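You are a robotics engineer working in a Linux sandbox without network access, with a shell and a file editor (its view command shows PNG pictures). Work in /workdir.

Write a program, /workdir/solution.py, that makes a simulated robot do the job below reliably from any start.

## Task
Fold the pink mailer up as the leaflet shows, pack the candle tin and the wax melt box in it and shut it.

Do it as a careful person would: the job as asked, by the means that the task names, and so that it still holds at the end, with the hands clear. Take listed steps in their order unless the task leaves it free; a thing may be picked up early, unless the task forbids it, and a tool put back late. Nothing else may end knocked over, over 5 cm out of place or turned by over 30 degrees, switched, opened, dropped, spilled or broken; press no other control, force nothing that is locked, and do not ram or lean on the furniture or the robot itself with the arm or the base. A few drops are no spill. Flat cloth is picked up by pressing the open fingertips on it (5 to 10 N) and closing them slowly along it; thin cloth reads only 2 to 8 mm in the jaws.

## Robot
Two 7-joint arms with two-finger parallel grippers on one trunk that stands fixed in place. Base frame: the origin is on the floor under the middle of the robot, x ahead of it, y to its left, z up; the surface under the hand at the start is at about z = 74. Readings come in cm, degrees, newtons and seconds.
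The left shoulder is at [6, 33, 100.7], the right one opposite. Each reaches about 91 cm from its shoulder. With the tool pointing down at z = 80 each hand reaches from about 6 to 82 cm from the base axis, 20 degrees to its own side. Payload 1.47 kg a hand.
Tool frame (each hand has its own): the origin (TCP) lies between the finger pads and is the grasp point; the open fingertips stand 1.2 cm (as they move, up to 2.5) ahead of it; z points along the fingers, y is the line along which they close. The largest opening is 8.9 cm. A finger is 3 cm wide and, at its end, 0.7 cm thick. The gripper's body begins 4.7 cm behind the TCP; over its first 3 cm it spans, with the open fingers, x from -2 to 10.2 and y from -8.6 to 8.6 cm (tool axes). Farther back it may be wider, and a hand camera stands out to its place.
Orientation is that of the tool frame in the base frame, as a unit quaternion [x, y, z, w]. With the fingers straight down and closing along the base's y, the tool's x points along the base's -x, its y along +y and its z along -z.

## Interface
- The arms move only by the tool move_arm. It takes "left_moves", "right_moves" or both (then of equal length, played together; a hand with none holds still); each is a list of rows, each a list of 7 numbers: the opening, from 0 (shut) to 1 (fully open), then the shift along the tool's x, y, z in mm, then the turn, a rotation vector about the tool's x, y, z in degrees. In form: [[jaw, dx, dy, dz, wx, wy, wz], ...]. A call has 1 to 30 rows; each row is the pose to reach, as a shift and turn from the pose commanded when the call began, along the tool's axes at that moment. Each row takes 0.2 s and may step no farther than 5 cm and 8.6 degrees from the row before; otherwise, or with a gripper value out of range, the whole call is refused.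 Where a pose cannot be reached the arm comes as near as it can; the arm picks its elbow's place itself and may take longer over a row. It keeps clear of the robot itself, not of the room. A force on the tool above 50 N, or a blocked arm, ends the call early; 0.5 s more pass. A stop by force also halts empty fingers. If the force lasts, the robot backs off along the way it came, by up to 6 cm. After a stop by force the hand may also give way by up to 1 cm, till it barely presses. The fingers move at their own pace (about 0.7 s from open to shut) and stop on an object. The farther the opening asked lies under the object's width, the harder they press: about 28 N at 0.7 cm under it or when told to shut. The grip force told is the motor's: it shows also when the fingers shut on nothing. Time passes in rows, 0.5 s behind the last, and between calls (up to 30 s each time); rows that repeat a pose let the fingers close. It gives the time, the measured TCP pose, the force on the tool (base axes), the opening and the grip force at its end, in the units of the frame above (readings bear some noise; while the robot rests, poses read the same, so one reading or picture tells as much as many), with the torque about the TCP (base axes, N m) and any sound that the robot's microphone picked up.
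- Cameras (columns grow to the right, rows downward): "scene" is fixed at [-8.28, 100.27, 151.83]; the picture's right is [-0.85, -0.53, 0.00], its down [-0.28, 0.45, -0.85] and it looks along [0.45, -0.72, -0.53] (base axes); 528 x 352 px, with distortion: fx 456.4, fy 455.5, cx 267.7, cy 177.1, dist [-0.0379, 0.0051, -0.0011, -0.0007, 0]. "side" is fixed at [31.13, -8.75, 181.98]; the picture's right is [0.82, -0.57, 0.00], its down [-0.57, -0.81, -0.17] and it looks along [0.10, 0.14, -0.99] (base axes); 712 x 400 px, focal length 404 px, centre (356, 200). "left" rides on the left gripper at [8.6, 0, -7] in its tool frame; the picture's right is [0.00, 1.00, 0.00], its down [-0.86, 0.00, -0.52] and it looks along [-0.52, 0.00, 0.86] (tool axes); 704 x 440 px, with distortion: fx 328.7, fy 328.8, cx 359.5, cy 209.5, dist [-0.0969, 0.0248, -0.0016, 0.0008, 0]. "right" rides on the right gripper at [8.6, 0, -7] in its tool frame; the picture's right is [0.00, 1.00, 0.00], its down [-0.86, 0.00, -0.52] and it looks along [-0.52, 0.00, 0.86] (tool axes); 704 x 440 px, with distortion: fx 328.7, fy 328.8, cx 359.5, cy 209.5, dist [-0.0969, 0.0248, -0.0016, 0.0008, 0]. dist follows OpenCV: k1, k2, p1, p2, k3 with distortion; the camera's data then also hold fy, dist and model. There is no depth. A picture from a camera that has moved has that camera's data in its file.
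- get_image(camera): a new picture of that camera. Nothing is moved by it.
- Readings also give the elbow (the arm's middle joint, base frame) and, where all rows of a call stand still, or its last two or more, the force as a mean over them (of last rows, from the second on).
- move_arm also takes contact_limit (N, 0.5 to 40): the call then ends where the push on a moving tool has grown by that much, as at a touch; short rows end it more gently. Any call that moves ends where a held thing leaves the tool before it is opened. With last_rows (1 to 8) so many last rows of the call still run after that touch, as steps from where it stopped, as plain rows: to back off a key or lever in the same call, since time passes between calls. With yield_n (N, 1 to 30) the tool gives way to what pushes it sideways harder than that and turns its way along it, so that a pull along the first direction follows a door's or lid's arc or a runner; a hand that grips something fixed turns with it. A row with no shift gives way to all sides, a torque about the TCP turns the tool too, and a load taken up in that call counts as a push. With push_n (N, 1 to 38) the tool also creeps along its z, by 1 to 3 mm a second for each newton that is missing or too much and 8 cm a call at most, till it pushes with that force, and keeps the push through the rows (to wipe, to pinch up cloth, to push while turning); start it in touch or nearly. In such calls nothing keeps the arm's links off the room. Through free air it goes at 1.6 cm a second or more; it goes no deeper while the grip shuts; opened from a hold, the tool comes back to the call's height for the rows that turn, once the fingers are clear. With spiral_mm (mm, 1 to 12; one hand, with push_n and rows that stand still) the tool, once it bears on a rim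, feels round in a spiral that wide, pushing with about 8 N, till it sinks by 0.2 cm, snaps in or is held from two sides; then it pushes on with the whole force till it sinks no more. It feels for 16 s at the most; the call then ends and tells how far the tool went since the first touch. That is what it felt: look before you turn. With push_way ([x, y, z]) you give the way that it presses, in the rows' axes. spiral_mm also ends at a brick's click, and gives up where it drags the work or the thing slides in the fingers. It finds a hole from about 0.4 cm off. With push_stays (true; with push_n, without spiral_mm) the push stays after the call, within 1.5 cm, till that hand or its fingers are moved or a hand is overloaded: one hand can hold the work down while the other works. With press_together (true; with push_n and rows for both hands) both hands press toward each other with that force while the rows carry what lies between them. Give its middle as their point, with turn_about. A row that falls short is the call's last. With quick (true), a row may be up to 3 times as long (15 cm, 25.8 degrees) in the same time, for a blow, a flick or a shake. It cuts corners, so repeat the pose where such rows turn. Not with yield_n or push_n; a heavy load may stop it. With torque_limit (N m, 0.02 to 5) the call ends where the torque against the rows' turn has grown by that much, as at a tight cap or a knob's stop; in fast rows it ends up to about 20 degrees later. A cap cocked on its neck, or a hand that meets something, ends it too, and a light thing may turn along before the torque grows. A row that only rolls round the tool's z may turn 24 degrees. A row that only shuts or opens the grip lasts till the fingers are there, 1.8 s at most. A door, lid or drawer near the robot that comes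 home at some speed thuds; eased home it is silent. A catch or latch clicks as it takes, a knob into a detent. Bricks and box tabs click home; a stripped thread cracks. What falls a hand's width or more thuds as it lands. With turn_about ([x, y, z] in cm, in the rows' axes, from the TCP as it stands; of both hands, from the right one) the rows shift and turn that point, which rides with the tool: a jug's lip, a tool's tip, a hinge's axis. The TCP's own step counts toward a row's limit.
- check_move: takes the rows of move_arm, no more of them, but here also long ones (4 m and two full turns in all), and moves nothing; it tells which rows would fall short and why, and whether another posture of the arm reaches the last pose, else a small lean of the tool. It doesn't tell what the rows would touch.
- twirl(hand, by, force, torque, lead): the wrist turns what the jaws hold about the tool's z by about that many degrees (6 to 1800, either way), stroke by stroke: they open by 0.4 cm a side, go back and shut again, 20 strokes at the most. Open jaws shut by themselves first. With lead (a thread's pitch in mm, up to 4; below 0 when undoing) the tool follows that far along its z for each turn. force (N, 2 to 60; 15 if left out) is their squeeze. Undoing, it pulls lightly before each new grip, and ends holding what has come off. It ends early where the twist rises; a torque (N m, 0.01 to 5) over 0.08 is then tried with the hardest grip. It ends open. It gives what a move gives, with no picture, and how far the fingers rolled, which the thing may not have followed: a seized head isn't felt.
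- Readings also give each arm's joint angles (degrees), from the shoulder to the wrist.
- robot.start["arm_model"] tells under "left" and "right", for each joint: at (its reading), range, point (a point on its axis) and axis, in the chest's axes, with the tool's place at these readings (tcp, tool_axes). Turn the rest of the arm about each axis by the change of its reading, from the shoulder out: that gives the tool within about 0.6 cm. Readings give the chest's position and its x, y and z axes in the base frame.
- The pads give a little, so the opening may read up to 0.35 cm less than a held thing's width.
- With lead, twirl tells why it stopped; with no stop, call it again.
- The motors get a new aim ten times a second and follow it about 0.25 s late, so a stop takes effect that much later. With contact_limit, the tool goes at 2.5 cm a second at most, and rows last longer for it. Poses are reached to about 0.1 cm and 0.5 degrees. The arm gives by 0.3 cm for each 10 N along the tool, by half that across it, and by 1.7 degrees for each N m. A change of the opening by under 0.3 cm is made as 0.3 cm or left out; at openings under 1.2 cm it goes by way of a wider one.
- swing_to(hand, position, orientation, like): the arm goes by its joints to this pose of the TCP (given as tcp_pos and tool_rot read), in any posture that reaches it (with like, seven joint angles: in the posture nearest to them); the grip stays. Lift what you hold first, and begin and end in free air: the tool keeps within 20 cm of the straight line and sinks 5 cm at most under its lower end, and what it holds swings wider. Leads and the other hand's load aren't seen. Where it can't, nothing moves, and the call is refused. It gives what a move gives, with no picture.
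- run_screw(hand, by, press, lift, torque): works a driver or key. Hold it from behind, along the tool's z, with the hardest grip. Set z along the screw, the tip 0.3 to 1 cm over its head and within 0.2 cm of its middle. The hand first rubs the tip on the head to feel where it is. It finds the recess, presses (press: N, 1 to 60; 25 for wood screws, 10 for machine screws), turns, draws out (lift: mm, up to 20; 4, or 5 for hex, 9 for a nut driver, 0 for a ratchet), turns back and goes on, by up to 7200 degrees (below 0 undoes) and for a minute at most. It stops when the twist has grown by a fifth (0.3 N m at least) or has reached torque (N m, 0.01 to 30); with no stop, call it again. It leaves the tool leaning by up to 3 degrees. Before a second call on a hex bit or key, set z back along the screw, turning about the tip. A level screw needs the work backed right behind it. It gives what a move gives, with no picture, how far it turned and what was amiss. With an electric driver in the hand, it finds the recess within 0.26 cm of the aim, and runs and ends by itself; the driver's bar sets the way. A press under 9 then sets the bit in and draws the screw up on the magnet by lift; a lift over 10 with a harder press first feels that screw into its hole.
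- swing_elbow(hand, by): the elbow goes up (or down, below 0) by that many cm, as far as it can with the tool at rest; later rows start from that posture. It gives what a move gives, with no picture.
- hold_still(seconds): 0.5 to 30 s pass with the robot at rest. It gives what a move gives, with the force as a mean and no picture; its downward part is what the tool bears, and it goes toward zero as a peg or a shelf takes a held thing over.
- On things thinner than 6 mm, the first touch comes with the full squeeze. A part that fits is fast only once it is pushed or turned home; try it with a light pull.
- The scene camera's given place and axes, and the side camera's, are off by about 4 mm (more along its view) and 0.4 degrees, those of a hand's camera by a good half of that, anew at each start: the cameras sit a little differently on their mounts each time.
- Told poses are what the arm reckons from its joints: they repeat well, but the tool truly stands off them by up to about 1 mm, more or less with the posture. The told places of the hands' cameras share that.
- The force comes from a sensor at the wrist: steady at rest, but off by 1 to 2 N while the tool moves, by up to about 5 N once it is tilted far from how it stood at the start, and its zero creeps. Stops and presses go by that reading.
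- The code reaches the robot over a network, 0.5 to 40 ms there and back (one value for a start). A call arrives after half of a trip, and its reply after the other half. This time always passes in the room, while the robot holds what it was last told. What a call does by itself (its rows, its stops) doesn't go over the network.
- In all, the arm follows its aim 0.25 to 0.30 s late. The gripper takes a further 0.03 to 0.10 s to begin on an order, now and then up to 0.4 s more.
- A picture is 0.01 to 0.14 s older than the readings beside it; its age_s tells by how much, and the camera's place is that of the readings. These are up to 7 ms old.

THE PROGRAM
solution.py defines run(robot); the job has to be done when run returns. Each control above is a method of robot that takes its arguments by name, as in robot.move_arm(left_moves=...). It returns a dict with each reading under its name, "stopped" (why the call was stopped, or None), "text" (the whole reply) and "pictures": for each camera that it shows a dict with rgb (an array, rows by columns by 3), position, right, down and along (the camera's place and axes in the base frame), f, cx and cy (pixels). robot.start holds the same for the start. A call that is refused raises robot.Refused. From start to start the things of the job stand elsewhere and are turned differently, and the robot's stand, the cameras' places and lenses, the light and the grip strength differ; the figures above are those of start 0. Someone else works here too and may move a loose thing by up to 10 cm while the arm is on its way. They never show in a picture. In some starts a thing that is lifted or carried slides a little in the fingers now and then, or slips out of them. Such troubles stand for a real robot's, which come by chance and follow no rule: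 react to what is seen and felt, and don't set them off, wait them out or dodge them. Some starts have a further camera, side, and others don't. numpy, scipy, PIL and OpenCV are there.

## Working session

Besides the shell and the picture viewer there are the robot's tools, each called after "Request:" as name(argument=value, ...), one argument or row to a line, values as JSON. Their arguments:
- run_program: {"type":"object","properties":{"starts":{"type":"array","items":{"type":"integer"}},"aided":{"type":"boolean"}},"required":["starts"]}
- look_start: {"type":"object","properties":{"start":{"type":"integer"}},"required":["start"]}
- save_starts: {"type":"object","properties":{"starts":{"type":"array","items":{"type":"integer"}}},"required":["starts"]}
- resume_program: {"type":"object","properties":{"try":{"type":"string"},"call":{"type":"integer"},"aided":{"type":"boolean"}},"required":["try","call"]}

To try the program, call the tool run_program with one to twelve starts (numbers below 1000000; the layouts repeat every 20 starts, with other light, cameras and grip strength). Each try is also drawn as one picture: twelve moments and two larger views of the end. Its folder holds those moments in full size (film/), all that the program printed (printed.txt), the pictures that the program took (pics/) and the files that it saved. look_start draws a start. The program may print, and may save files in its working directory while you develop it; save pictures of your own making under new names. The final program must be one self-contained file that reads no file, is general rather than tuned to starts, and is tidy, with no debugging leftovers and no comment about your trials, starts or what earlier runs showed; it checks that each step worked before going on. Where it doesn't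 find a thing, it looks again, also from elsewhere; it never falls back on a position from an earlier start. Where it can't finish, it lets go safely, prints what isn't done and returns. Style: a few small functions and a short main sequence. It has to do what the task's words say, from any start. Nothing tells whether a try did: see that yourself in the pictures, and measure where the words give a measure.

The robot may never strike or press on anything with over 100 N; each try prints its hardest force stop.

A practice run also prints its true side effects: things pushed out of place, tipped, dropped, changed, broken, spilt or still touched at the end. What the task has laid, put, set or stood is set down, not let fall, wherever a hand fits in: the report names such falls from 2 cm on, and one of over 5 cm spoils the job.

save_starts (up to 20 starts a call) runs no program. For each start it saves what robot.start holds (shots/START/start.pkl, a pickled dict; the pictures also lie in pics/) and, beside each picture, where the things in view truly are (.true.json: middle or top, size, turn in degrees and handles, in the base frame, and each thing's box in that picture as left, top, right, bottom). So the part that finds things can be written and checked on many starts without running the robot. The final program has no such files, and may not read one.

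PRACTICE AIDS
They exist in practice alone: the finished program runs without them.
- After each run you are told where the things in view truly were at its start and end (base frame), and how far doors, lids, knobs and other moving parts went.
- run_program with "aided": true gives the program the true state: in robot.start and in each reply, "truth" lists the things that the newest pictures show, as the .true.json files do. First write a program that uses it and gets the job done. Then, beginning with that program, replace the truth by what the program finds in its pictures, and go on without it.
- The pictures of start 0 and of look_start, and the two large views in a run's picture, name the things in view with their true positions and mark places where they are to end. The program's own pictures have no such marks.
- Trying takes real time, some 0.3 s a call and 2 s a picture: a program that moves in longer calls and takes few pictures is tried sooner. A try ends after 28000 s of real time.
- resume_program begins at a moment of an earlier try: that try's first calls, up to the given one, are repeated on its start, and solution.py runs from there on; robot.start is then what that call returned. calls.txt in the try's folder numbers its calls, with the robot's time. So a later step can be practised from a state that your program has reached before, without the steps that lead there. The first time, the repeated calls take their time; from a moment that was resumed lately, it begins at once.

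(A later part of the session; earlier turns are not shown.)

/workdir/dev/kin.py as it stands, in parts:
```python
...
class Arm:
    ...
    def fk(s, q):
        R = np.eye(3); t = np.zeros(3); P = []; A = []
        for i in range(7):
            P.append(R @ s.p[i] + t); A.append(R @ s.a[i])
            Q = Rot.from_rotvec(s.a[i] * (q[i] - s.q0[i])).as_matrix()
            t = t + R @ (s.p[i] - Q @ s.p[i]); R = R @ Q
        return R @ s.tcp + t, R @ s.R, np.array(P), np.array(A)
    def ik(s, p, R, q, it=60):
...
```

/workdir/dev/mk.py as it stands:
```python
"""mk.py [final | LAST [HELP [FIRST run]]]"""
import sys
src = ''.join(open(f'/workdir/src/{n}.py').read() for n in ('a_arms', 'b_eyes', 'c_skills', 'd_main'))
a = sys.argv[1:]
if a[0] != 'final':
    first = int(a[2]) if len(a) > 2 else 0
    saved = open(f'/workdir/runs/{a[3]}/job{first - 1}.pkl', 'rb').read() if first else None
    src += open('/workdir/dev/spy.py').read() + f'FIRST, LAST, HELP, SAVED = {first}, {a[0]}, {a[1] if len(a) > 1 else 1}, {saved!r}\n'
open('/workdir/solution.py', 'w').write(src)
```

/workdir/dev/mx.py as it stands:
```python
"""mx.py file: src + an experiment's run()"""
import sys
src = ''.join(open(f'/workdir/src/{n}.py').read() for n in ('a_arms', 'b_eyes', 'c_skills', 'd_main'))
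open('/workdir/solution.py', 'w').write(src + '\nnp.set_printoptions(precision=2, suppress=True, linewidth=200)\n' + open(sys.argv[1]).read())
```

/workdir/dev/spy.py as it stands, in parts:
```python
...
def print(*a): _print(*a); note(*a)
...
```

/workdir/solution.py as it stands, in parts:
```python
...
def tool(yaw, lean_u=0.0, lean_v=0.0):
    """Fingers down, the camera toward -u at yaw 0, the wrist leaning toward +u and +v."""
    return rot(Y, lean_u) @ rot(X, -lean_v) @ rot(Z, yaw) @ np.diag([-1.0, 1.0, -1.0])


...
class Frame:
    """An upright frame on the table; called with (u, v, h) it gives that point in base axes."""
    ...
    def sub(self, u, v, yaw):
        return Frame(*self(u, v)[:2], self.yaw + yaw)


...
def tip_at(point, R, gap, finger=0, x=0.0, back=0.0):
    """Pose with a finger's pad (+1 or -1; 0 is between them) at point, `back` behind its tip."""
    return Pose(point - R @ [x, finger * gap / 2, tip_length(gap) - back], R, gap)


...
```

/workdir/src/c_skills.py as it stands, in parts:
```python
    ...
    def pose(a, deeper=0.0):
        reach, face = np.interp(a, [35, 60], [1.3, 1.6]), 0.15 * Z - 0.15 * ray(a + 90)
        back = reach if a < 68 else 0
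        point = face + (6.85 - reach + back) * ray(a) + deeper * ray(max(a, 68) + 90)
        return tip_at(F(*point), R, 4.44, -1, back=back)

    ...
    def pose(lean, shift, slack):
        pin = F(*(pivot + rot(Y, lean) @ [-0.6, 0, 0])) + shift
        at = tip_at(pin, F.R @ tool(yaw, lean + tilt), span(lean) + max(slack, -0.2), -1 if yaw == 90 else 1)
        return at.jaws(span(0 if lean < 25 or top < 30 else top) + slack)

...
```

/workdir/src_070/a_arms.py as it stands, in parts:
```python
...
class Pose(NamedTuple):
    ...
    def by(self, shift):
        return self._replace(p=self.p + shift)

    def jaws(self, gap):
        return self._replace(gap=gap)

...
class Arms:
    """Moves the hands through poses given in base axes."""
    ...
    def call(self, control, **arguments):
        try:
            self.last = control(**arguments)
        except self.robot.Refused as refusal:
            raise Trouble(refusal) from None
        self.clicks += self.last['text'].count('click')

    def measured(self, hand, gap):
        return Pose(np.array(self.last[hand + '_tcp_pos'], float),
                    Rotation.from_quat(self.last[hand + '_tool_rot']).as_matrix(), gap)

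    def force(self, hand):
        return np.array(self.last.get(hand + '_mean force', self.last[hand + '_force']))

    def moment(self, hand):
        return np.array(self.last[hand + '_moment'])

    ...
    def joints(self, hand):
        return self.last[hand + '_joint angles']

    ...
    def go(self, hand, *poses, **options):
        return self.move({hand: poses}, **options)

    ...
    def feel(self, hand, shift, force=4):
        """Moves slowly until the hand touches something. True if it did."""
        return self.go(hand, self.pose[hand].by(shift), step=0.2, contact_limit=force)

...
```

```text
truly, at the end (base frame, cm): pink mailer middle [40.9, 11.7, 74.1], turned -91.0 degrees; candle tin middle [43.5, 17.1, 75.6], turned -178.0 degrees; pink mailer inside top [41.3, 11.7, 74.3], turned -91.0 degrees; wax melt box middle [40.4, 11.2, 75.3], turned 179.0 degrees; pink mailer right wall top middle [40.8, 2.7, 81.1], turned to 80.9 degrees (shut 90.0, open 0.0); pink mailer left wall top middle [41.1, 20.8, 81.1], turned to 83.6 degrees (shut 90.0, open 0.0); pink mailer left lid wing middle [41.2, 20.0, 78.4], turned to 89.1 degrees (shut 90.0, open 0.0); pink mailer right lid wing middle [40.9, 3.7, 78.4], turned to 93.9 degrees (shut 90.0, open 0.0); pink mailer left outer wall middle [41.1, 21.1, 77.6], turned to 89.6 degrees (shut 90.0, open 0.0); pink mailer right outer wall middle [40.8, 2.4, 77.6], turned to 89.7 degrees (shut 90.0, open 0.0); pink mailer right inner wall middle [40.8, 3.1, 77.8], turned to 98.5 degrees (shut 90.0, open 0.0); pink mailer right front ear middle [37.6, 2.8, 77.5], turned to 89.5 degrees (shut 90.0, open 0.0); pink mailer left inner wall middle [41.1, 20.4, 77.7], turned to 95.8 degrees (shut 90.0, open 0.0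); pink mailer left front ear middle [37.9, 20.8, 77.5], turned to 89.5 degrees (shut 90.0, open 0.0); pink mailer left back ear middle [44.2, 20.7, 77.4], turned to 89.5 degrees (shut 90.0, open 0.0); pink mailer right back ear middle [43.8, 2.7, 77.4], turned to 89.5 degrees (shut 90.0, open 0.0)
truly, parts that move: pink mailer left back ear turns from 90 (shut) to 0 (open) degrees: 0 at the start, -1.3 to 147.9 on the way, 89.5 at the end; pink mailer back wall turns from 90 (shut) to 0 (open) degrees: -0 at the start, -0 to 136.3 on the way, 89.8 at the end; pink mailer left outer wall turns from 90 (shut) to 0 (open) degrees: -0 at the start, -0.1 to 90.4 on the way, 89.6 at the end; pink mailer left lid wing turns from 90 (shut) to 0 (open) degrees: 0 at the start, -2.3 to 157.4 on the way, 89.1 at the end; pink mailer left wall top turns from 90 (shut) to 0 (open) degrees: 0 at the start, -0.5 to 85.4 on the way, 83.6 at the end; pink mailer right inner wall turns from 90 (shut) to 0 (open) degrees: 0 at the start, 0 to 123.8 on the way, 98.5 at the end; pink mailer lid turns from 90 (shut) to 0 (open) degrees: -0 at the start, -1.9 to 90.2 on the way, 90.2 at the end; pink mailer left inner wall turns from 90 (shut) to 0 (open) degrees: 0 at the start, 0 to 139.1 on the way, 95.8 at the end
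Setback: the edge slipped off the pad
The mailer is folded, packed and shut.

start 112: the program ran to its end; ended at 867 s after 350 calls; force stops 0; side effects: none; picture: runs/075_start112/film.png
truly, at the start (base frame, cm): pink mailer middle [36.9, 20.5, 74.1], turned -77.0 degrees; candle tin middle [30.8, -1.6, 75.3], turned -97.0 degrees; pink mailer inside top [37.3, 20.6, 74.3], turned -77.0 degrees; wax melt box middle [34.6, -19.0, 75.0], turned 8.0 degrees; pink mailer left back ear middle [43.1, 33.7, 74.1], turned to 0.0 degrees (shut 90.0, open 0.0); pink mailer left outer wall middle [34.1, 33.0, 74.1], turned to -0.0 degrees (shut 90.0, open 0.0); pink mailer back wall middle [45.8, 22.5, 74.1], turned to -0.0 degrees (shut 90.0, open 0.0); pink mailer left wall top middle [33.2, 36.7, 74.1], turned to 0.0 degrees (shut 90.0, open 0.0); pink mailer left lid wing middle [52.1, 35.0, 74.1], turned to 0.0 degrees (shut 90.0, open 0.0); pink mailer left inner wall middle [32.4, 40.3, 74.1], turned to 0.0 degrees (shut 90.0, open 0.0); pink mailer lid middle [54.5, 24.5, 74.1], turned to -0.0 degrees (shut 90.0, open 0.0); pink mailer left front ear middle [25.6, 29.7, 74.1], turned to -0.0 degrees (shut 90.0, open 0.0); pink mailer front wall middle [28.1, 18.5, 74.1], turned to 0.0 degrees (shut 90.0, open 0.0); pink mailer right inner wall middle [41.4, 0.7, 74.1], turned to 0.0 degrees (shut 90.0, open 0.0); pink mailer right back ear middle [48.2, 11.2, 74.1], turned to 0.0 degrees (shut 90.0, open 0.0); pink mailer right wall top middle [40.6, 4.3, 74.1], turned to 0.0 degrees (shut 90.0, open 0.0)
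truly, at the end (base frame, cm): pink mailer middle [41.5, 11.9, 74.1], turned -90.0 degrees; candle tin middle [44.0, 17.1, 75.6], turned -14.0 degrees; pink mailer inside top [41.9, 11.9, 74.3], turned -90.0 degrees; wax melt box middle [40.9, 11.4, 75.3], turned 180.0 degrees; pink mailer left wall top middle [41.5, 20.9, 81.1], turned to 83.6 degrees (shut 90.0, open 0.0); pink mailer right wall top middle [41.5, 2.8, 81.1], turned to 85.0 degrees (shut 90.0, open 0.0); pink mailer left lid wing middle [41.6, 20.0, 78.4], turned to 90.9 degrees (shut 90.0, open 0.0); pink mailer right lid wing middle [41.6, 3.8, 78.4], turned to 92.9 degrees (shut 90.0, open 0.0); pink mailer left outer wall middle [41.5, 21.2, 77.6], turned to 89.6 degrees (shut 90.0, open 0.0); pink mailer right outer wall middle [41.5, 2.5, 77.6], turned to 89.6 degrees (shut 90.0, open 0.0); pink mailer left inner wall middle [41.5, 20.5, 77.7], turned to 95.8 degrees (shut 90.0, open 0.0); pink mailer left front ear middle [38.3, 20.9, 77.5], turned to 89.5 degrees (shut 90.0, open 0.0); pink mailer right front ear middle [38.3, 2.8, 77.5], turned to 89.5 degrees (shut 90.0, open 0.0); pink mailer right inner wall middle [41.5, 3.2, 77.7], turned to 94.3 degrees (shut 90.0, open 0.0); pink mailer left back ear middle [44.6, 20.9, 77.4], turned to 89.5 degrees (shut 90.0, open 0.0); pink mailer right back ear middle [44.6, 2.8, 77.4], turned to 89.5 degrees (shut 90.0, open 0.0)
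truly, parts that move: pink mailer left back ear turns from 90 (shut) to 0 (open) degrees: 0 at the start, -1.4 to 148.5 on the way, 89.5 at the end; pink mailer left outer wall turns from 90 (shut) to 0 (open) degrees: -0 at the start, -0.1 to 90.4 on the way, 89.6 at the end; pink mailer back wall turns from 90 (shut) to 0 (open) degrees: -0 at the start, -0 to 135.6 on the way, 90.1 at the end; pink mailer left wall top turns from 90 (shut) to 0 (open) degrees: 0 at the start, -1.1 to 85.6 on the way, 83.6 at the end; pink mailer left lid wing turns from 90 (shut) to 0 (open) degrees: 0 at the start, -1.5 to 159.9 on the way, 90.9 at the end; pink mailer left inner wall turns from 90 (shut) to 0 (open) degrees: 0 at the start, 0 to 121 on the way, 95.8 at the end; pink mailer lid turns from 90 (shut) to 0 (open) degrees: -0 at the start, -1.2 to 90 on the way, 90 at the end; pink mailer left front ear turns from 90 (shut) to 0 (open) degrees: -0 at the start, -4.8 to 151.6 on the way, 89.5 at the end
The mailer is folded, packed and shut.

start 113: the program ran to its end; ended at 884 s after 368 calls; force stops 0; side effects: none; picture: runs/075_start113/film.png
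truly, at the start (base frame, cm): pink mailer middle [37.6, 18.8, 74.1], turned -74.0 degrees; candle tin middle [58.3, -2.2, 75.3], turned -8.0 degrees; pink mailer inside top [38.0, 18.9, 74.3], turned -74.0 degrees; wax melt box middle [31.1, -21.4, 75.0], turned -34.0 degrees; pink mailer back wall middle [46.4, 21.2, 74.1], turned to -0.0 degrees (shut 90.0, open 0.0); pink mailer right inner wall middle [43.0, -0.8, 74.1], turned to 0.0 degrees (shut 90.0, open 0.0); pink mailer left back ear middle [43.1, 32.3, 74.1], turned to 0.0 degrees (shut 90.0, open 0.0); pink mailer right wall top middle [42.0, 2.8, 74.1], turned to 0.0 degrees (shut 90.0, open 0.0); pink mailer left outer wall middle [34.2, 31.1, 74.1], turned to -0.0 degrees (shut 90.0, open 0.0); pink mailer front wall middle [28.9, 16.4, 74.1], turned to 0.0 degrees (shut 90.0, open 0.0); pink mailer right back ear middle [49.3, 10.1, 74.1], turned to 0.0 degrees (shut 90.0, open 0.0); pink mailer lid middle [55.0, 23.6, 74.1], turned to -0.0 degrees (shut 90.0, open 0.0); pink mailer right outer wall middle [41.0, 6.5, 74.1], turned to -0.0 degrees (shut 90.0, open 0.0); pink mailer left wall top middle [33.1, 34.8, 74.1], turned to 0.0 degrees (shut 90.0, open 0.0); pink mailer left front ear middle [25.9, 27.5, 74.1], turned to -0.0 degrees (shut 90.0, open 0.0); pink mailer left lid wing middle [52.1, 34.0, 74.1], turned to 0.0 degrees (shut 90.0, open 0.0)
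truly, at the end (base frame, cm): pink mailer middle [41.3, 11.7, 74.1], turned -90.0 degrees; candle tin middle [44.0, 17.0, 75.6], turned 93.0 degrees; pink mailer inside top [41.7, 11.7, 74.3], turned -90.0 degrees; wax melt box middle [40.6, 11.2, 75.3], turned 0.0 degrees; pink mailer right wall top middle [41.3, 2.7, 81.1], turned to 86.0 degrees (shut 90.0, open 0.0); pink mailer left wall top middle [41.3, 20.7, 81.1], turned to 83.2 degrees (shut 90.0, open 0.0); pink mailer left lid wing middle [41.4, 19.9, 78.5], turned to 90.8 degrees (shut 90.0, open 0.0); pink mailer right lid wing middle [41.4, 3.7, 78.5], turned to 94.3 degrees (shut 90.0, open 0.0); pink mailer right outer wall middle [41.3, 2.3, 77.6], turned to 89.6 degrees (shut 90.0, open 0.0); pink mailer left outer wall middle [41.3, 21.1, 77.6], turned to 89.6 degrees (shut 90.0, open 0.0); pink mailer right front ear middle [38.1, 2.7, 77.5], turned to 89.5 degrees (shut 90.0, open 0.0); pink mailer left front ear middle [38.1, 20.7, 77.5], turned to 89.5 degrees (shut 90.0, open 0.0); pink mailer right inner wall middle [41.3, 3.1, 77.7], turned to 93.4 degrees (shut 90.0, open 0.0); pink mailer left inner wall middle [41.3, 20.3, 77.7], turned to 96.1 degrees (shut 90.0, open 0.0); pink mailer right back ear middle [44.4, 2.7, 77.4], turned to 89.5 degrees (shut 90.0, open 0.0); pink mailer left back ear middle [44.4, 20.7, 77.4], turned to 89.5 degrees (shut 90.0, open 0.0)
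truly, parts that move: pink mailer back wall turns from 90 (shut) to 0 (open) degrees: -0 at the start, -0 to 136.2 on the way, 89.8 at the end; pink mailer right inner wall turns from 90 (shut) to 0 (open) degrees: 0 at the start, 0 to 124.8 on the way, 93.4 at the end; pink mailer left back ear turns from 90 (shut) to 0 (open) degrees: 0 at the start, -1.3 to 147.5 on the way, 89.5 at the end; pink mailer right wall top turns from 90 (shut) to 0 (open) degrees: 0 at the start, -0.7 to 89 on the way, 86 at the end; pink mailer left outer wall turns from 90 (shut) to 0 (open) degrees: -0 at the start, -0.1 to 90.4 on the way, 89.6 at the end; pink mailer front wall turns from 90 (shut) to 0 (open) degrees: 0 at the start, 0 to 136.2 on the way, 89.3 at the end; pink mailer right back ear turns from 90 (shut) to 0 (open) degrees: 0 at the start, -2.3 to 139.2 on the way, 89.5 at the end; pink mailer lid turns from 90 (shut) to 0 (open) degrees: -0 at the start, -1.7 to 89.4 on the way, 89.4 at the end
Setback: the edge slipped off the pad
The mailer is folded, packed and shut.

start 114: the program ran to its end; ended at 847 s after 341 calls; force stops 0; side effects: none; picture: runs/075_start114/film.png
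truly, at the start (base frame, cm): pink mailer middle [41.7, 26.0, 74.1], turned -76.0 degrees; candle tin middle [58.6, -13.1, 75.3], turned -72.0 degrees; pink mailer inside top [42.1, 26.1, 74.3], turned -76.0 degrees; wax melt box middle [48.5, -10.5, 75.0], turned 150.0 degrees; pink mailer left lid wing middle [56.4, 40.9, 74.1], turned to 0.0 degrees (shut 90.0, open 0.0); grooved post middle [39.6, -49.0, 80.8], turned -90.0 degrees; pink mailer left back ear middle [47.5, 39.3, 74.1], turned to 0.0 degrees (shut 90.0, open 0.0); grooved post middle [44.1, -49.0, 80.8], turned -90.0 degrees; pink mailer lid middle [59.1, 30.5, 74.1], turned to -0.0 degrees (shut 90.0, open 0.0); grooved post middle [35.1, -49.0, 80.8], turned -90.0 degrees; pink mailer back wall middle [50.5, 28.2, 74.1], turned to -0.0 degrees (shut 90.0, open 0.0); grooved post middle [48.6, -49.0, 80.8], turned -90.0 degrees; pink mailer tuck flap middle [67.4, 32.6, 74.1], turned to -0.0 degrees (shut 90.0, open 0.0); pink mailer left outer wall middle [38.5, 38.4, 74.1], turned to -0.0 degrees (shut 90.0, open 0.0); pink mailer left wall top middle [37.5, 42.0, 74.1], turned to 0.0 degrees (shut 90.0, open 0.0); pink mailer right lid wing middle [61.8, 20.0, 74.1], turned to 0.0 degrees (shut 90.0, open 0.0)
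truly, at the end (base frame, cm): pink mailer middle [41.4, 12.1, 74.1], turned -90.0 degrees; candle tin middle [43.9, 17.4, 75.6], turned -50.0 degrees; pink mailer inside top [41.8, 12.1, 74.3], turned -90.0 degrees; wax melt box middle [41.0, 11.6, 75.3], turned 179.0 degrees; pink mailer left wall top middle [41.4, 21.1, 81.1], turned to 82.2 degrees (shut 90.0, open 0.0); pink mailer right wall top middle [41.4, 3.1, 81.1], turned to 84.9 degrees (shut 90.0, open 0.0); pink mailer left lid wing middle [41.5, 20.3, 78.4], turned to 90.5 degrees (shut 90.0, open 0.0); pink mailer left outer wall middle [41.4, 21.4, 77.6], turned to 89.6 degrees (shut 90.0, open 0.0); pink mailer right lid wing middle [41.5, 4.1, 78.4], turned to 94.3 degrees (shut 90.0, open 0.0); pink mailer right outer wall middle [41.4, 2.7, 77.6], turned to 89.6 degrees (shut 90.0, open 0.0); pink mailer left inner wall middle [41.4, 20.7, 77.7], turned to 97.2 degrees (shut 90.0, open 0.0); pink mailer left front ear middle [38.2, 21.1, 77.5], turned to 89.5 degrees (shut 90.0, open 0.0); pink mailer right front ear middle [38.3, 3.1, 77.5], turned to 89.5 degrees (shut 90.0, open 0.0); pink mailer right inner wall middle [41.4, 3.5, 77.7], turned to 94.5 degrees (shut 90.0, open 0.0); pink mailer left back ear middle [44.5, 21.1, 77.4], turned to 89.5 degrees (shut 90.0, open 0.0); pink mailer right back ear middle [44.5, 3.1, 77.4], turned to 89.5 degrees (shut 90.0, open 0.0)
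truly, parts that move: pink mailer left lid wing turns from 90 (shut) to 0 (open) degrees: 0 at the start, -1.5 to 160.2 on the way, 90.5 at the end; pink mailer left back ear turns from 90 (shut) to 0 (open) degrees: 0 at the start, -1.3 to 148.7 on the way, 89.5 at the end; pink mailer lid turns from 90 (shut) to 0 (open) degrees: -0 at the start, -1.4 to 89.9 on the way, 89.9 at the end; pink mailer back wall turns from 90 (shut) to 0 (open) degrees: -0 at the start, -0 to 136.2 on the way, 89.9 at the end; pink mailer tuck flap turns from 90 (shut) to 0 (open) degrees: -0 at the start, -37 to 112.3 on the way, 89.8 at the end; pink mailer left outer wall turns from 90 (shut) to 0 (open) degrees: -0 at the start, -0.1 to 90.4 on the way, 89.6 at the end; pink mailer left wall top turns from 90 (shut) to 0 (open) degrees: 0 at the start, -0.6 to 84.2 on the way, 82.2 at the end; pink mailer right lid wing turns from 90 (shut) to 0 (open) degrees: 0 at the start, 0 to 159.6 on the way, 94.3 at the end
The mailer is folded, packed and shut.

start 115: the program ran to its end; ended at 837 s after 332 calls; force stops 0; side effects: none; picture: runs/075_start115/film.png
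truly, at the start (base frame, cm): pink mailer middle [53.4, 21.4, 74.1], turned -86.0 degrees; candle tin middle [53.7, -14.2, 75.3], turned -74.0 degrees; pink mailer inside top [53.8, 21.4, 74.3], turned -86.0 degrees; wax melt box middle [66.3, -24.4, 75.0], turned 98.0 degrees; pink mailer left outer wall middle [52.4, 34.2, 74.1], turned to -0.0 degrees (shut 90.0, open 0.0); pink mailer left back ear middle [61.5, 33.6, 74.1], turned to 0.0 degrees (shut 90.0, open 0.0); pink mailer left wall top middle [52.2, 37.9, 74.1], turned to 0.0 degrees (shut 90.0, open 0.0); pink mailer left inner wall middle [51.9, 41.7, 74.1], turned to 0.0 degrees (shut 90.0, open 0.0); red pillar candle middle [50.9, -39.0, 77.5], turned 90.0 degrees; pink mailer left front ear middle [43.6, 32.2, 74.1], turned to -0.0 degrees (shut 90.0, open 0.0); pink mailer back wall middle [62.5, 22.1, 74.1], turned to -0.0 degrees (shut 90.0, open 0.0); pink mailer left lid wing middle [70.6, 33.5, 74.1], turned to 0.0 degrees (shut 90.0, open 0.0); pink mailer front wall middle [44.4, 20.7, 74.1], turned to 0.0 degrees (shut 90.0, open 0.0); pink mailer lid middle [71.4, 22.8, 74.1], turned to -0.0 degrees (shut 90.0, open 0.0); grooved post middle [50.2, -49.0, 80.8], turned -90.0 degrees; grooved post middle [54.7, -49.0, 80.8], turned -90.0 degrees
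truly, at the end (base frame, cm): pink mailer middle [46.7, 11.9, 74.1], turned -89.0 degrees; candle tin middle [49.3, 17.4, 75.6], turned 41.0 degrees; pink mailer inside top [47.1, 11.9, 74.3], turned -89.0 degrees; wax melt box middle [46.1, 11.3, 75.3], turned -179.0 degrees; pink mailer right wall top middle [46.9, 2.9, 81.1], turned to 87.2 degrees (shut 90.0, open 0.0); pink mailer left wall top middle [46.6, 20.9, 81.1], turned to 82.9 degrees (shut 90.0, open 0.0); pink mailer right lid wing middle [47.0, 3.8, 78.4], turned to 91.9 degrees (shut 90.0, open 0.0); pink mailer left lid wing middle [46.7, 20.2, 78.4], turned to 89.1 degrees (shut 90.0, open 0.0); pink mailer right outer wall middle [46.9, 2.6, 77.6], turned to 89.6 degrees (shut 90.0, open 0.0); pink mailer left outer wall middle [46.6, 21.3, 77.6], turned to 89.6 degrees (shut 90.0, open 0.0); pink mailer right front ear middle [43.8, 2.9, 77.5], turned to 89.5 degrees (shut 90.0, open 0.0); pink mailer right inner wall middle [46.9, 3.3, 77.7], turned to 92.2 degrees (shut 90.0, open 0.0); pink mailer left inner wall middle [46.6, 20.6, 77.7], turned to 96.4 degrees (shut 90.0, open 0.0); pink mailer left front ear middle [43.4, 20.9, 77.5], turned to 89.5 degrees (shut 90.0, open 0.0); pink mailer right back ear middle [50.0, 3.0, 77.4], turned to 89.5 degrees (shut 90.0, open 0.0); pink mailer left back ear middle [49.6, 21.0, 77.4], turned to 89.5 degrees (shut 90.0, open 0.0)
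truly, parts that move: pink mailer left outer wall turns from 90 (shut) to 0 (open) degrees: -0 at the start, -0.2 to 90.4 on the way, 89.6 at the end; pink mailer left back ear turns from 90 (shut) to 0 (open) degrees: 0 at the start, -1.3 to 148.9 on the way, 89.5 at the end; pink mailer left wall top turns from 90 (shut) to 0 (open) degrees: 0 at the start, -0.7 to 84.8 on the way, 82.9 at the end; pink mailer left inner wall turns from 90 (shut) to 0 (open) degrees: 0 at the start, 0 to 120.7 on the way, 96.4 at the end; pink mailer left front ear turns from 90 (shut) to 0 (open) degrees: -0 at the start, -3.4 to 149.5 on the way, 89.5 at the end; pink mailer back wall turns from 90 (shut) to 0 (open) degrees: -0 at the start, -0.3 to 136.1 on the way, 90.1 at the end; pink mailer left lid wing turns from 90 (shut) to 0 (open) degrees: 0 at the start, -2.3 to 157.1 on the way, 89.1 at the end; pink mailer front wall turns from 90 (shut) to 0 (open) degrees: 0 at the start, 0 to 136.4 on the way, 89.3 at the end
The mailer is folded, packed and shut.
```

```bash
cd /workdir && cp -r src src_075 && cp solution.py dev/solution_075.py && awk '{printf "%s:%s:%s ", $1,$2,substr($4,1,4)} NR%12==0{print ""}' runs/075_start110/calls.txt | sed -n 14,18p
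```

```text
157:409.2:move 158:410.3:move 159:411.5:move 160:412.8:move 161:414.0:move 162:415.1:move 163:416.2:move 164:417.4:move 165:418.5:move 166:419.7:move 167:421.2:move 168:422.4:move 
169:423.5:move 170:424.4:move 171:427.8:move 172:432.4:swin 173:432.4:get_ 174:432.4:get_ 175:438.2:swin 176:443.6:swin 177:447.7:move 178:454.2:move 179:455.4:move 180:458.0:move 
181:461.4:move 182:462.5:move 183:463.7:move 184:464.8:move 185:465.9:move 186:467.1:move 187:468.6:move 188:469.6:move 189:471.3:move 190:472.5:move 191:475.6:move 192:480.2:swin 
193:485.6:swin 194:485.6:get_ 195:485.6:get_ 196:487.2:move 197:491.5:swin 198:493.8:move 199:493.8:get_ 200:495.7:move 201:495.7:get_ 202:497.1:move 203:499.4:move 204:501.0:move 
205:507.7:move 206:511.0:move 207:513.7:move 208:516.0:move 209:518.6:move 210:523.9:swin 211:523.9:get_ 212:524.0:get_ 213:529.6:swin 214:531.5:move 215:531.5:get_ 216:535.2:move 
```

View /workdir/runs/075_start110/film.png

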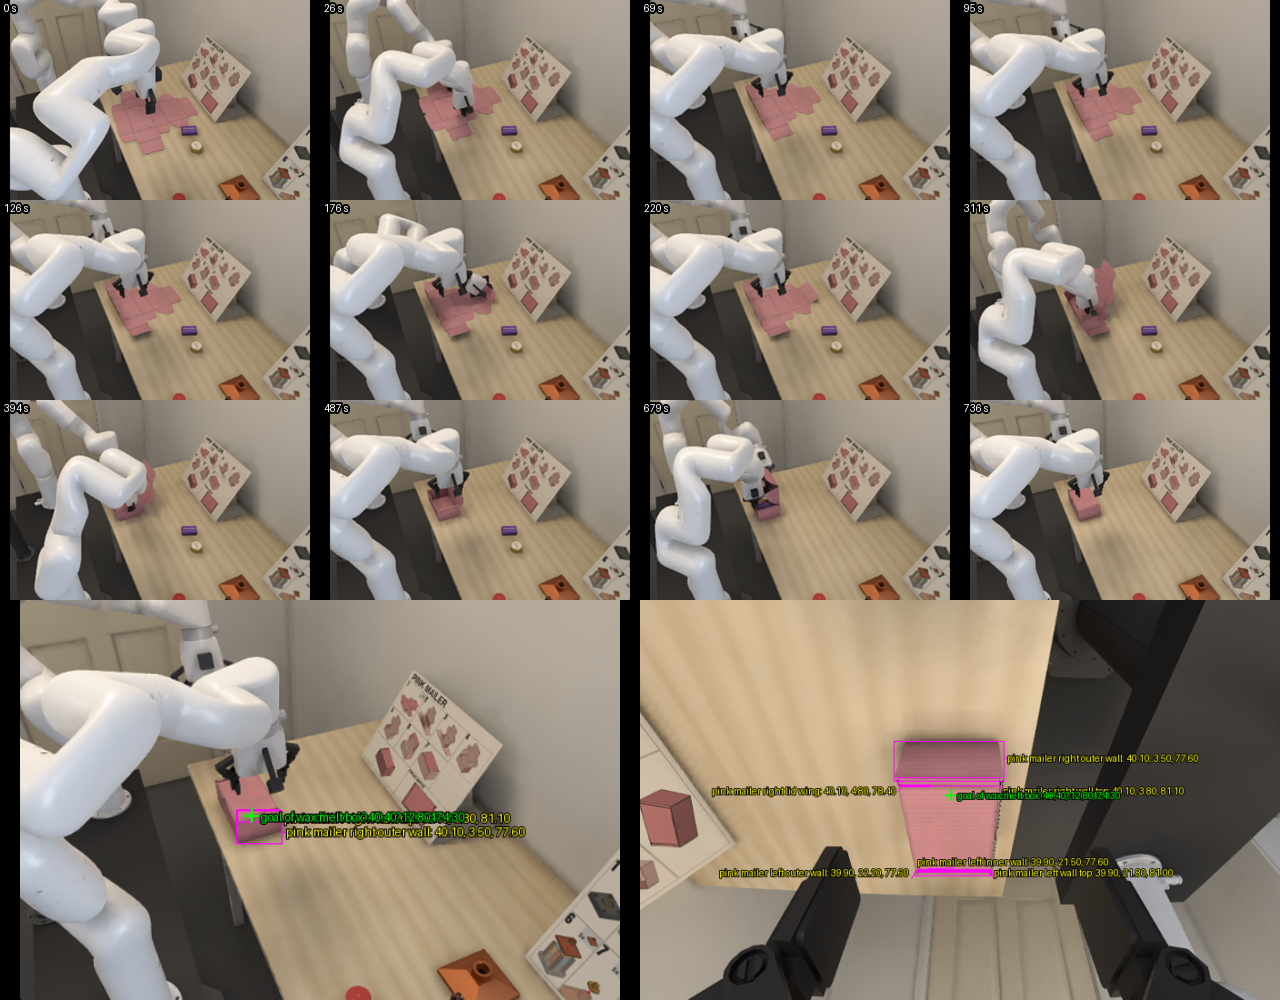

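```bash
cd /workdir && cat > dev/x7.py <<'E'
def run(robot):
    arms = Arms(robot); out = open('o.txt', 'w', buffering=1)
    hand = 'left'
    arms.pose['left'] = arms.pose['left'].jaws(2.7); arms.pose['right'] = arms.pose['right'].jaws(0.5)
    def truth():
        T = {t['name']: t for c in ('scene',) for t in robot.get_image(camera=c).get('truth', [])}
        return [T.get(f'pink mailer {hand} {n}', {}).get('now') for n in ('outer wall', 'wall top', 'inner wall')]
    def show(tag):
        print(tag, arms.last['time'], np.array(arms.last[hand + '_tcp_pos']), arms.force(hand), arms.moment(hand), np.round(arms.joints(hand)), (arms.last['stopped'] or '')[30:75], truth(), file=out)
    show('start')
    arms.feel(hand, -2 * Z, 5); show('touch')
    p = arms.pose[hand]
    try:
        for d in np.arange(0.1, 1.0, 0.1):
            arms.go(hand, *[p.by(-d * Z)] * 2); show(round(d, 1))
    except Trouble: show('stop')
E
python3 dev/mx.py dev/x7.py
```

```text
(no output)
```

Request:
resume_program(
  try="075_start110",
  call=187,
  aided=true,
)

```text
start 110: the program ran to its end; ended at 474 s after 13 calls; force stops 1, the hardest at 67 N; side effects: mailer right side is still touched; mailer right inner is still touched; mailer left roll is still touched; picture: runs/076_start110/film.png
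truly, at the start (base frame, cm): pink mailer middle [44.6, 2.2, 74.1], turned -94.0 degrees; candle tin middle [60.6, -27.4, 75.3], turned 86.0 degrees; pink mailer inside top [45.0, 2.1, 74.3], turned -94.0 degrees; wax melt box middle [62.7, -16.9, 75.0], turned -20.0 degrees; pink mailer left outer wall middle [45.5, 14.9, 74.1], turned to -0.0 degrees (shut 90.0, open 0.0); pink mailer left wall top middle [45.8, 18.7, 74.1], turned to 0.0 degrees (shut 90.0, open 0.0); pink mailer left back ear middle [54.3, 13.0, 74.1], turned to 0.0 degrees (shut 90.0, open 0.0); pink mailer left front ear middle [36.5, 14.3, 74.1], turned to -0.0 degrees (shut 90.0, open 0.0); pink mailer back wall middle [53.7, 1.5, 74.1], turned to -0.0 degrees (shut 90.0, open 0.0); pink mailer front wall middle [35.5, 2.8, 74.1], turned to 0.0 degrees (shut 90.0, open 0.0); pink mailer left inner wall middle [46.0, 22.4, 74.1], turned to 0.0 degrees (shut 90.0, open 0.0); pink mailer left lid wing middle [63.3, 11.6, 74.1], turned to 0.0 degrees (shut 90.0, open 0.0); pink mailer lid middle [62.6, 0.9, 74.1], turned to -0.0 degrees (shut 90.0, open 0.0); pink mailer right outer wall middle [43.7, -10.6, 74.1], turned to -0.0 degrees (shut 90.0, open 0.0); pink mailer right back ear middle [52.7, -10.0, 74.1], turned to 0.0 degrees (shut 90.0, open 0.0); pink mailer right front ear middle [34.8, -8.7, 74.1], turned to -0.0 degrees (shut 90.0, open 0.0)
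truly, at the end (base frame, cm): pink mailer middle [39.5, 13.2, 74.5], turned -86.0 degrees; candle tin middle [60.6, -27.4, 75.3], turned 86.0 degrees; pink mailer inside top [39.9, 13.2, 74.7], turned -86.0 degrees; wax melt box middle [62.7, -16.9, 75.0], turned -20.0 degrees; pink mailer left inner wall middle [38.7, 21.8, 78.0], turned to 86.0 degrees (shut 90.0, open 0.0); pink mailer left outer wall middle [38.6, 22.5, 78.0], turned to 89.8 degrees (shut 90.0, open 0.0); pink mailer right wall top middle [39.6, 4.2, 81.5], turned to 86.4 degrees (shut 90.0, open 0.0); pink mailer right inner wall middle [39.9, 4.5, 78.1], turned to 94.0 degrees (shut 90.0, open 0.0); pink mailer right outer wall middle [39.9, 3.9, 78.0], turned to 89.7 degrees (shut 90.0, open 0.0); pink mailer left front ear middle [35.5, 22.0, 77.6], turned to 89.5 degrees (shut 90.0, open 0.0); pink mailer right front ear middle [36.8, 4.0, 77.6], turned to 89.5 degrees (shut 90.0, open 0.0); pink mailer left back ear middle [41.8, 22.4, 78.1], turned to 89.5 degrees (shut 90.0, open 0.0); pink mailer left wall top middle [38.4, 22.1, 81.4], turned to 94.4 degrees (shut 90.0, open 0.0); pink mailer right back ear middle [43.1, 4.4, 78.1], turned to 89.5 degrees (shut 90.0, open 0.0); pink mailer right lid wing middle [45.3, 2.8, 87.3], turned to 0.1 degrees (shut 90.0, open 0.0); pink mailer front wall middle [33.6, 12.8, 77.6], turned to 90.0 degrees (shut 90.0, open 0.0)
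truly, parts that move: pink mailer left outer wall turns from 90 (shut) to 0 (open) degrees: -0 at the start, -0.1 to 90.4 on the way, 89.8 at the end; pink mailer left wall top turns from 90 (shut) to 0 (open) degrees: 0 at the start, -0.5 to 94.4 on the way, 94.4 at the end; pink mailer left back ear turns from 90 (shut) to 0 (open) degrees: 0 at the start, -1.3 to 146.3 on the way, 89.5 at the end; pink mailer left front ear turns from 90 (shut) to 0 (open) degrees: -0 at the start, -7.1 to 147.4 on the way, 89.5 at the end; pink mailer back wall turns from 90 (shut) to 0 (open) degrees: -0 at the start, -0 to 136.3 on the way, 88.5 at the end; pink mailer front wall turns from 90 (shut) to 0 (open) degrees: 0 at the start, 0 to 138.5 on the way, 90 at the end; pink mailer left inner wall turns from 90 (shut) to 0 (open) degrees: 0 at the start, 0 to 120.4 on the way, 86 at the end; pink mailer left lid wing turns from 90 (shut) to 0 (open) degrees: 0 at the start, -2.4 to 0.2 on the way, -1.5 at the end
```

```bash
cd /workdir && cat runs/$(ls runs | tail -1)/o.txt; ls runs/$(ls runs | tail -1)/pics | head
```

```text
start 468.6 [39.64 21.93 78.12] [-0.21 -0.07 -0.2 ] [-0.06 -0.06 -0.02] [ 84.  -2. -76. 158. -88.   6. -84.]  [89.7, 79.2, 100.1]
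touch 469.8 [39.64 21.87 78.03] [-0.7  1.   3.9] [-0.08  0.11 -0.02] [ 85.  -1. -76. 158. -87.   5. -85.] the force on the tool changed by as much as w [89.9, 79.5, 99.8]
0.1 470.7 [39.64 21.89 78.01] [-2.1 -0.2  7.9] [-0.06  0.24  0.02] [ 85.  -1. -76. 158. -87.   4. -85.]  [89.7, 79.5, 99.8]
0.2 471.7 [39.63 21.88 77.97] [-2.3  0.  12.6] [-0.09  0.43 -0.02] [ 84.  -0. -76. 158. -86.   4. -85.]  [89.7, 79.5, 99.8]
0.3 472.7 [39.6  21.86 77.85] [-3.1 -0.5 23.7] [-0.07  0.9  -0.01] [ 84.   1. -76. 158. -83.   2. -87.]  [89.7, 86.1, 94.3]
0.4 473.7 [39.58 21.85 77.72] [ 0.7 -1.1 41.7] [ 0.07  1.78 -0.24] [ 84.   3. -76. 158. -82.  -0. -88.]  [89.7, 94.4, 86.0]
stop 474.4 [37.94 21.87 77.56] [ 8.1  0.4 44.5] [0.01 2.07 0.05] [ 81.  -5. -74. 162. -73.   5. -96.] the force on the tool passed its limit at 67  [89.9, 94.4, 86.0]
230_scene.json
230_scene.png
232_scene.json
232_scene.png
234_scene.json
234_scene.png
236_scene.json
236_scene.png
238_scene.json
238_scene.png
```

```bash
cd /workdir && python3 dev/mk.py final && python3 - <<'E'
import sys; sys.path.insert(0, 'dev')
from kin import Arm
import numpy as np
np.set_printoptions(precision=1, suppress=True, linewidth=200)
exec(open('solution.py').read())
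A = Arm('left'); print(np.degrees(A.lim).T)
for x, y in ((39.3, 13), (41.3, 12), (43, 12), (44.5, 12), (46.3, 12)):
    for tilt in (22, 16, 12, 8):
        F = Frame(x, y, 0).sub(0.5, 9.33, -90); R = F.R @ tool(90, 0, -tilt)
        p = tip_at(F(0.35, 0, 1.6), R, 0.9).p
        out = []
        for q0 in ([84, 3, -76, 158, -82, 0, -88], [110, -15, -100, 150, -85, 15, -90]):
            q, e = A.ik(p, R, np.radians(q0), 200)
            t, Q, P, Ax = A.fk(q); J = np.vstack([np.cross(Ax, t - P).T, 20 * Ax.T])
            out.append(f'{np.degrees(q).round()} s={np.linalg.svd(J)[1][-1]:.1f}')
        print(x, tilt, *out)
E
```

```text
[[-175. -116. -175.   -3. -175.  -95. -175.]
 [ 175.  118.  175.  181.  175.  178.  175.]]
39.3 22 [ 86.  -4. -78. 159. -91.   6. -83.] s=2.0 [ 91.  -6. -83. 159. -92.   9. -83.] s=1.8
39.3 16 [  81.   -6.  -71.  161.  -58.    9. -114.] s=2.8 [  94.  -13.  -85.  159.  -70.   16. -106.] s=3.4
39.3 12 [  76.   -5.  -63.  161.  -37.   12. -132.] s=2.8 [  97.  -15.  -87.  158.  -58.   19. -116.] s=3.8
39.3 8 [  69.   -3.  -53.  159.  -18.   16. -147.] s=3.1 [ 100.  -16.  -89.  156.  -49.   23. -125.] s=4.1
41.3 22 [ 83.   6. -74. 157. -77.  -2. -91.] s=1.5 [ 110.  -12. -100.  155.  -90.   15.  -85.] s=3.0
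41.3 16 [  81.    1.  -66.  160.  -36.    5. -130.] s=1.7 [ 109.  -16.  -98.  155.  -71.   19. -104.] s=3.6
41.3 12 [  79.    1.  -61.  158.  -16.   10. -147.] s=2.0 [ 110.  -17.  -98.  154.  -60.   22. -115.] s=4.1
41.3 8 [  13.    1.    5.  155.  -10.   16. -152.] s=3.9 [ 113.  -16. -100.  152.  -48.   24. -125.] s=4.2
43 22 [  74.    8.  -64.  156.  -65.   -3. -102.] s=1.5 [ 115.  -17. -105.  153.  -90.   18.  -87.] s=3.7
43 16 [  69.    4.  -52.  158.  -20.    5. -143.] s=1.8 [ 114.  -20. -103.  151.  -73.   22. -104.] s=4.4
43 12 [  75.    5.  -55.  155.   -0.   10. -159.] s=2.3 [ 115.  -21. -104.  150.  -62.   25. -114.] s=5.1
43 8 [ -27.    5.   43.  151.  -19.   18. -146.] s=3.6 [ 118.  -20. -106.  148.  -51.   27. -123.] s=5.4
44.5 22 [  65.    9.  -55.  155.  -57.   -3. -110.] s=1.5 [ 119.  -19. -109.  150.  -90.   20.  -89.] s=4.1
44.5 16 [  65.    7.  -46.  156.   -8.    5. -153.] s=2.1 [ 117.  -23. -107.  149.  -74.   25. -105.] s=5.0
44.5 12 [  75.    9.  -53.  152.   13.   11. -169.] s=2.9 [ 119.  -24. -107.  147.  -64.   27. -114.] s=5.7
44.5 8 [  -3.    6.   20.  149.  -14.   18. -151.] s=4.3 [ 121.  -23. -109.  145.  -53.   29. -123.] s=6.3
46.3 22 [  55.   10.  -44.  153.  -48.   -3. -118.] s=1.6 [ 123.  -22. -113.  147.  -89.   21.  -92.] s=4.4
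46.3 16 [  60.    9.  -40.  152.    3.    5. -162.] s=2.6 [ 121.  -26. -110.  145.  -74.   27. -106.] s=5.4
46.3 12 [  69.   12.  -48.  149.   18.   13. -175.] s=3.6 [ 122.  -27. -110.  144.  -65.   29. -115.] s=6.2
46.3 8 [  33.    9.  -15.  146.   -0.   18. -162.] s=4.6 [ 125.  -26. -112.  141.  -55.   32. -123.] s=7.0
```

```bash
cd /workdir && python3 - <<'E'
s = open('dev/x7.py').read()
s = s.replace("    arms.feel(hand", """    arms.go(hand, *[arms.pose[hand].by(0.5 * Z)] * 2)
    for k in range(2):
        arms.call(robot.swing_elbow, hand=hand, by=-2); show(('swung', arms.last['left_elbow']))
    arms.pose[hand] = arms.measured(hand, 2.7)
    arms.feel(hand""").replace("np.arange(0.1, 1.0, 0.1)", "np.arange(0.15, 1.6, 0.15)")
open('dev/x8.py', 'w').write(s)
E
python3 dev/mx.py dev/x8.py
```

```text
(no output)
```

Request:
resume_program(
  try="075_start110",
  call=187,
  aided=true,
)

```text
start 110: the program ran to its end; ended at 483 s after 28 calls; force stops 1, the hardest at 51 N; side effects: mailer right side is still touched; mailer right inner is still touched; mailer left roll is still touched; picture: runs/077_start110/film.png
truly, at the start (base frame, cm): pink mailer middle [44.6, 2.2, 74.1], turned -94.0 degrees; candle tin middle [60.6, -27.4, 75.3], turned 86.0 degrees; pink mailer inside top [45.0, 2.1, 74.3], turned -94.0 degrees; wax melt box middle [62.7, -16.9, 75.0], turned -20.0 degrees; pink mailer left outer wall middle [45.5, 14.9, 74.1], turned to -0.0 degrees (shut 90.0, open 0.0); pink mailer left wall top middle [45.8, 18.7, 74.1], turned to 0.0 degrees (shut 90.0, open 0.0); pink mailer left back ear middle [54.3, 13.0, 74.1], turned to 0.0 degrees (shut 90.0, open 0.0); pink mailer left front ear middle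 [36.5, 14.3, 74.1], turned to -0.0 degrees (shut 90.0, open 0.0); pink mailer back wall middle [53.7, 1.5, 74.1], turned to -0.0 degrees (shut 90.0, open 0.0); pink mailer front wall middle [35.5, 2.8, 74.1], turned to 0.0 degrees (shut 90.0, open 0.0); pink mailer left inner wall middle [46.0, 22.4, 74.1], turned to 0.0 degrees (shut 90.0, open 0.0); pink mailer left lid wing middle [63.3, 11.6, 74.1], turned to 0.0 degrees (shut 90.0, open 0.0); pink mailer lid middle [62.6, 0.9, 74.1], turned to -0.0 degrees (shut 90.0, open 0.0); pink mailer right outer wall middle [43.7, -10.6, 74.1], turned to -0.0 degrees (shut 90.0, open 0.0); pink mailer right back ear middle [52.7, -10.0, 74.1], turned to 0.0 degrees (shut 90.0, open 0.0); pink mailer right front ear middle [34.8, -8.7, 74.1], turned to -0.0 degrees (shut 90.0, open 0.0)
truly, at the end (base frame, cm): pink mailer middle [39.9, 12.9, 74.2], turned -89.0 degrees; candle tin middle [60.6, -27.4, 75.3], turned 86.0 degrees; wax melt box middle [62.7, -16.9, 75.0], turned -20.0 degrees; pink mailer left inner wall middle [39.7, 21.5, 77.6], turned to 86.5 degrees (shut 90.0, open 0.0); pink mailer left outer wall middle [39.7, 22.2, 77.6], turned to 90.3 degrees (shut 90.0, open 0.0); pink mailer right wall top middle [40.0, 3.9, 81.1], turned to 86.4 degrees (shut 90.0, open 0.0); pink mailer right inner wall middle [40.0, 4.2, 77.7], turned to 94.0 degrees (shut 90.0, open 0.0); pink mailer right outer wall middle [40.0, 3.6, 77.6], turned to 89.8 degrees (shut 90.0, open 0.0); pink mailer left front ear middle [36.6, 21.8, 77.5], turned to 89.8 degrees (shut 90.0, open 0.0); pink mailer left wall top middle [39.7, 21.8, 81.0], turned to 92.9 degrees (shut 90.0, open 0.0); pink mailer right front ear middle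 [36.9, 3.8, 77.5], turned to 89.5 degrees (shut 90.0, open 0.0); pink mailer right lid wing middle [46.0, 2.2, 86.5], turned to 0.1 degrees (shut 90.0, open 0.0); pink mailer front wall middle [34.2, 12.8, 77.6], turned to 90.0 degrees (shut 90.0, open 0.0); pink mailer back wall middle [45.6, 13.0, 77.6], turned to 89.3 degrees (shut 90.0, open 0.0); pink mailer left lid wing middle [45.7, 23.8, 86.5], turned to -1.4 degrees (shut 90.0, open 0.0); pink mailer lid middle [45.8, 13.0, 86.6], turned to -1.4 degrees (shut 90.0, open 0.0)
truly, parts that move: pink mailer left outer wall turns from 90 (shut) to 0 (open) degrees: -0 at the start, -0 to 90.4 on the way, 90.3 at the end; pink mailer left wall top turns from 90 (shut) to 0 (open) degrees: 0 at the start, 0 to 93.8 on the way, 92.9 at the end; pink mailer left back ear turns from 90 (shut) to 0 (open) degrees: 0 at the start, 0 to 90.1 on the way, 89.9 at the end; pink mailer left front ear turns from 90 (shut) to 0 (open) degrees: -0 at the start, -0 to 90.1 on the way, 89.8 at the end; pink mailer back wall turns from 90 (shut) to 0 (open) degrees: -0 at the start, -0 to 89.3 on the way, 89.3 at the end; pink mailer front wall turns from 90 (shut) to 0 (open) degrees: 0 at the start, 0 to 90 on the way, 90 at the end; pink mailer left inner wall turns from 90 (shut) to 0 (open) degrees: 0 at the start, 0 to 100.2 on the way, 86.5 at the end; pink mailer left lid wing turns from 90 (shut) to 0 (open) degrees: 0 at the start, -1.5 to 0 on the way, -1.4 at the end
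```

```bash
cd /workdir && cat runs/$(ls runs | tail -1)/o.txt | sed 's/  */ /g'
```

```text
start 468.6 [39.64 21.93 78.12] [-0.21 -0.07 -0.2 ] [-0.06 -0.06 -0.02] [ 84. -2. -76. 158. -88. 6. -84.] [89.7, 79.2, 100.1]
('swung', [12.1, 44.02, 127.69]) 470.7 [39.63 21.93 78.62] [ 0. 0.5 -0.5] [-0.06 -0.03 -0.02] [ 94. -24. -85. 159. -93. 26. -87.] [89.7, 79.2, 100.1]
('swung', [12.62, 47.2, 125.99]) 471.6 [39.62 21.92 78.63] [-0.1 0.5 -0.6] [-0.07 -0.06 -0.02] [ 96. -31. -86. 159. -95. 33. -87.] [89.7, 79.2, 100.1]
touch 473.4 [39.61 21.91 78.09] [-0.4 -0.1 0.5] [-0.05 -0.04 0. ] [ 98. -30. -89. 159. -96. 32. -86.] the force on the tool changed by as much as w [89.7, 79.1, 100.2]
0.2 474.3 [39.58 21.91 78.01] [-1.5 0.7 6.2] [-0.1 0.19 -0.03] [ 98. -30. -89. 159. -96. 32. -86.] [89.8, 79.1, 100.2]
0.3 475.3 [39.58 21.89 77.97] [-2.8 0.3 10.6] [-0.1 0.33 -0.01] [ 98. -30. -89. 158. -96. 32. -86.] [89.9, 79.1, 100.2]
0.4 476.3 [39.57 21.83 77.95] [-3.2 0.2 14.3] [-0.09 0.48 -0.01] [ 99. -30. -90. 158. -96. 32. -86.] [90.3, 79.5, 100.2]
0.6 477.3 [39.59 21.81 77.87] [-4.5 0.7 17.3] [-0.13 0.56 -0.03] [ 99. -30. -90. 158. -96. 32. -87.] [90.3, 83.3, 97.1]
0.8 478.2 [39.59 21.78 77.82] [-5.9 2.5 23.1] [-0.16 0.76 -0.09] [ 99. -30. -90. 158. -95. 32. -87.] [90.4, 87.0, 93.4]
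0.9 479.2 [39.58 21.73 77.78] [-6.5 3.5 26.8] [-0.18 0.91 -0.15] [100. -30. -91. 158. -95. 32. -87.] [90.4, 89.6, 90.7]
1.0 480.2 [39.58 21.71 77.74] [-7.6 4.7 31.3] [-0.21 1.04 -0.2 ] [100. -30. -91. 158. -95. 31. -88.] [90.4, 91.9, 88.5]
1.2 481.2 [39.57 21.69 77.71] [-8.7 4.2 35.3] [-0.17 1.19 -0.17] [100. -30. -91. 158. -94. 31. -88.] [90.4, 93.4, 86.9]
1.3 482.1 [39.57 21.67 77.7 ] [-10.1 5.6 39.6] [-0.22 1.29 -0.2 ] [100. -30. -92. 158. -94. 31. -88.] [90.4, 93.8, 86.5]
stop 483.2 [39.58 21.61 77.72] [-1. 0.8 5.9] [-0.01 0.17 -0.11] [100. -30. -91. 158. -92. 31. -90.] the force on the tool passed its limit at 51 [90.3, 92.9, 86.5]
```

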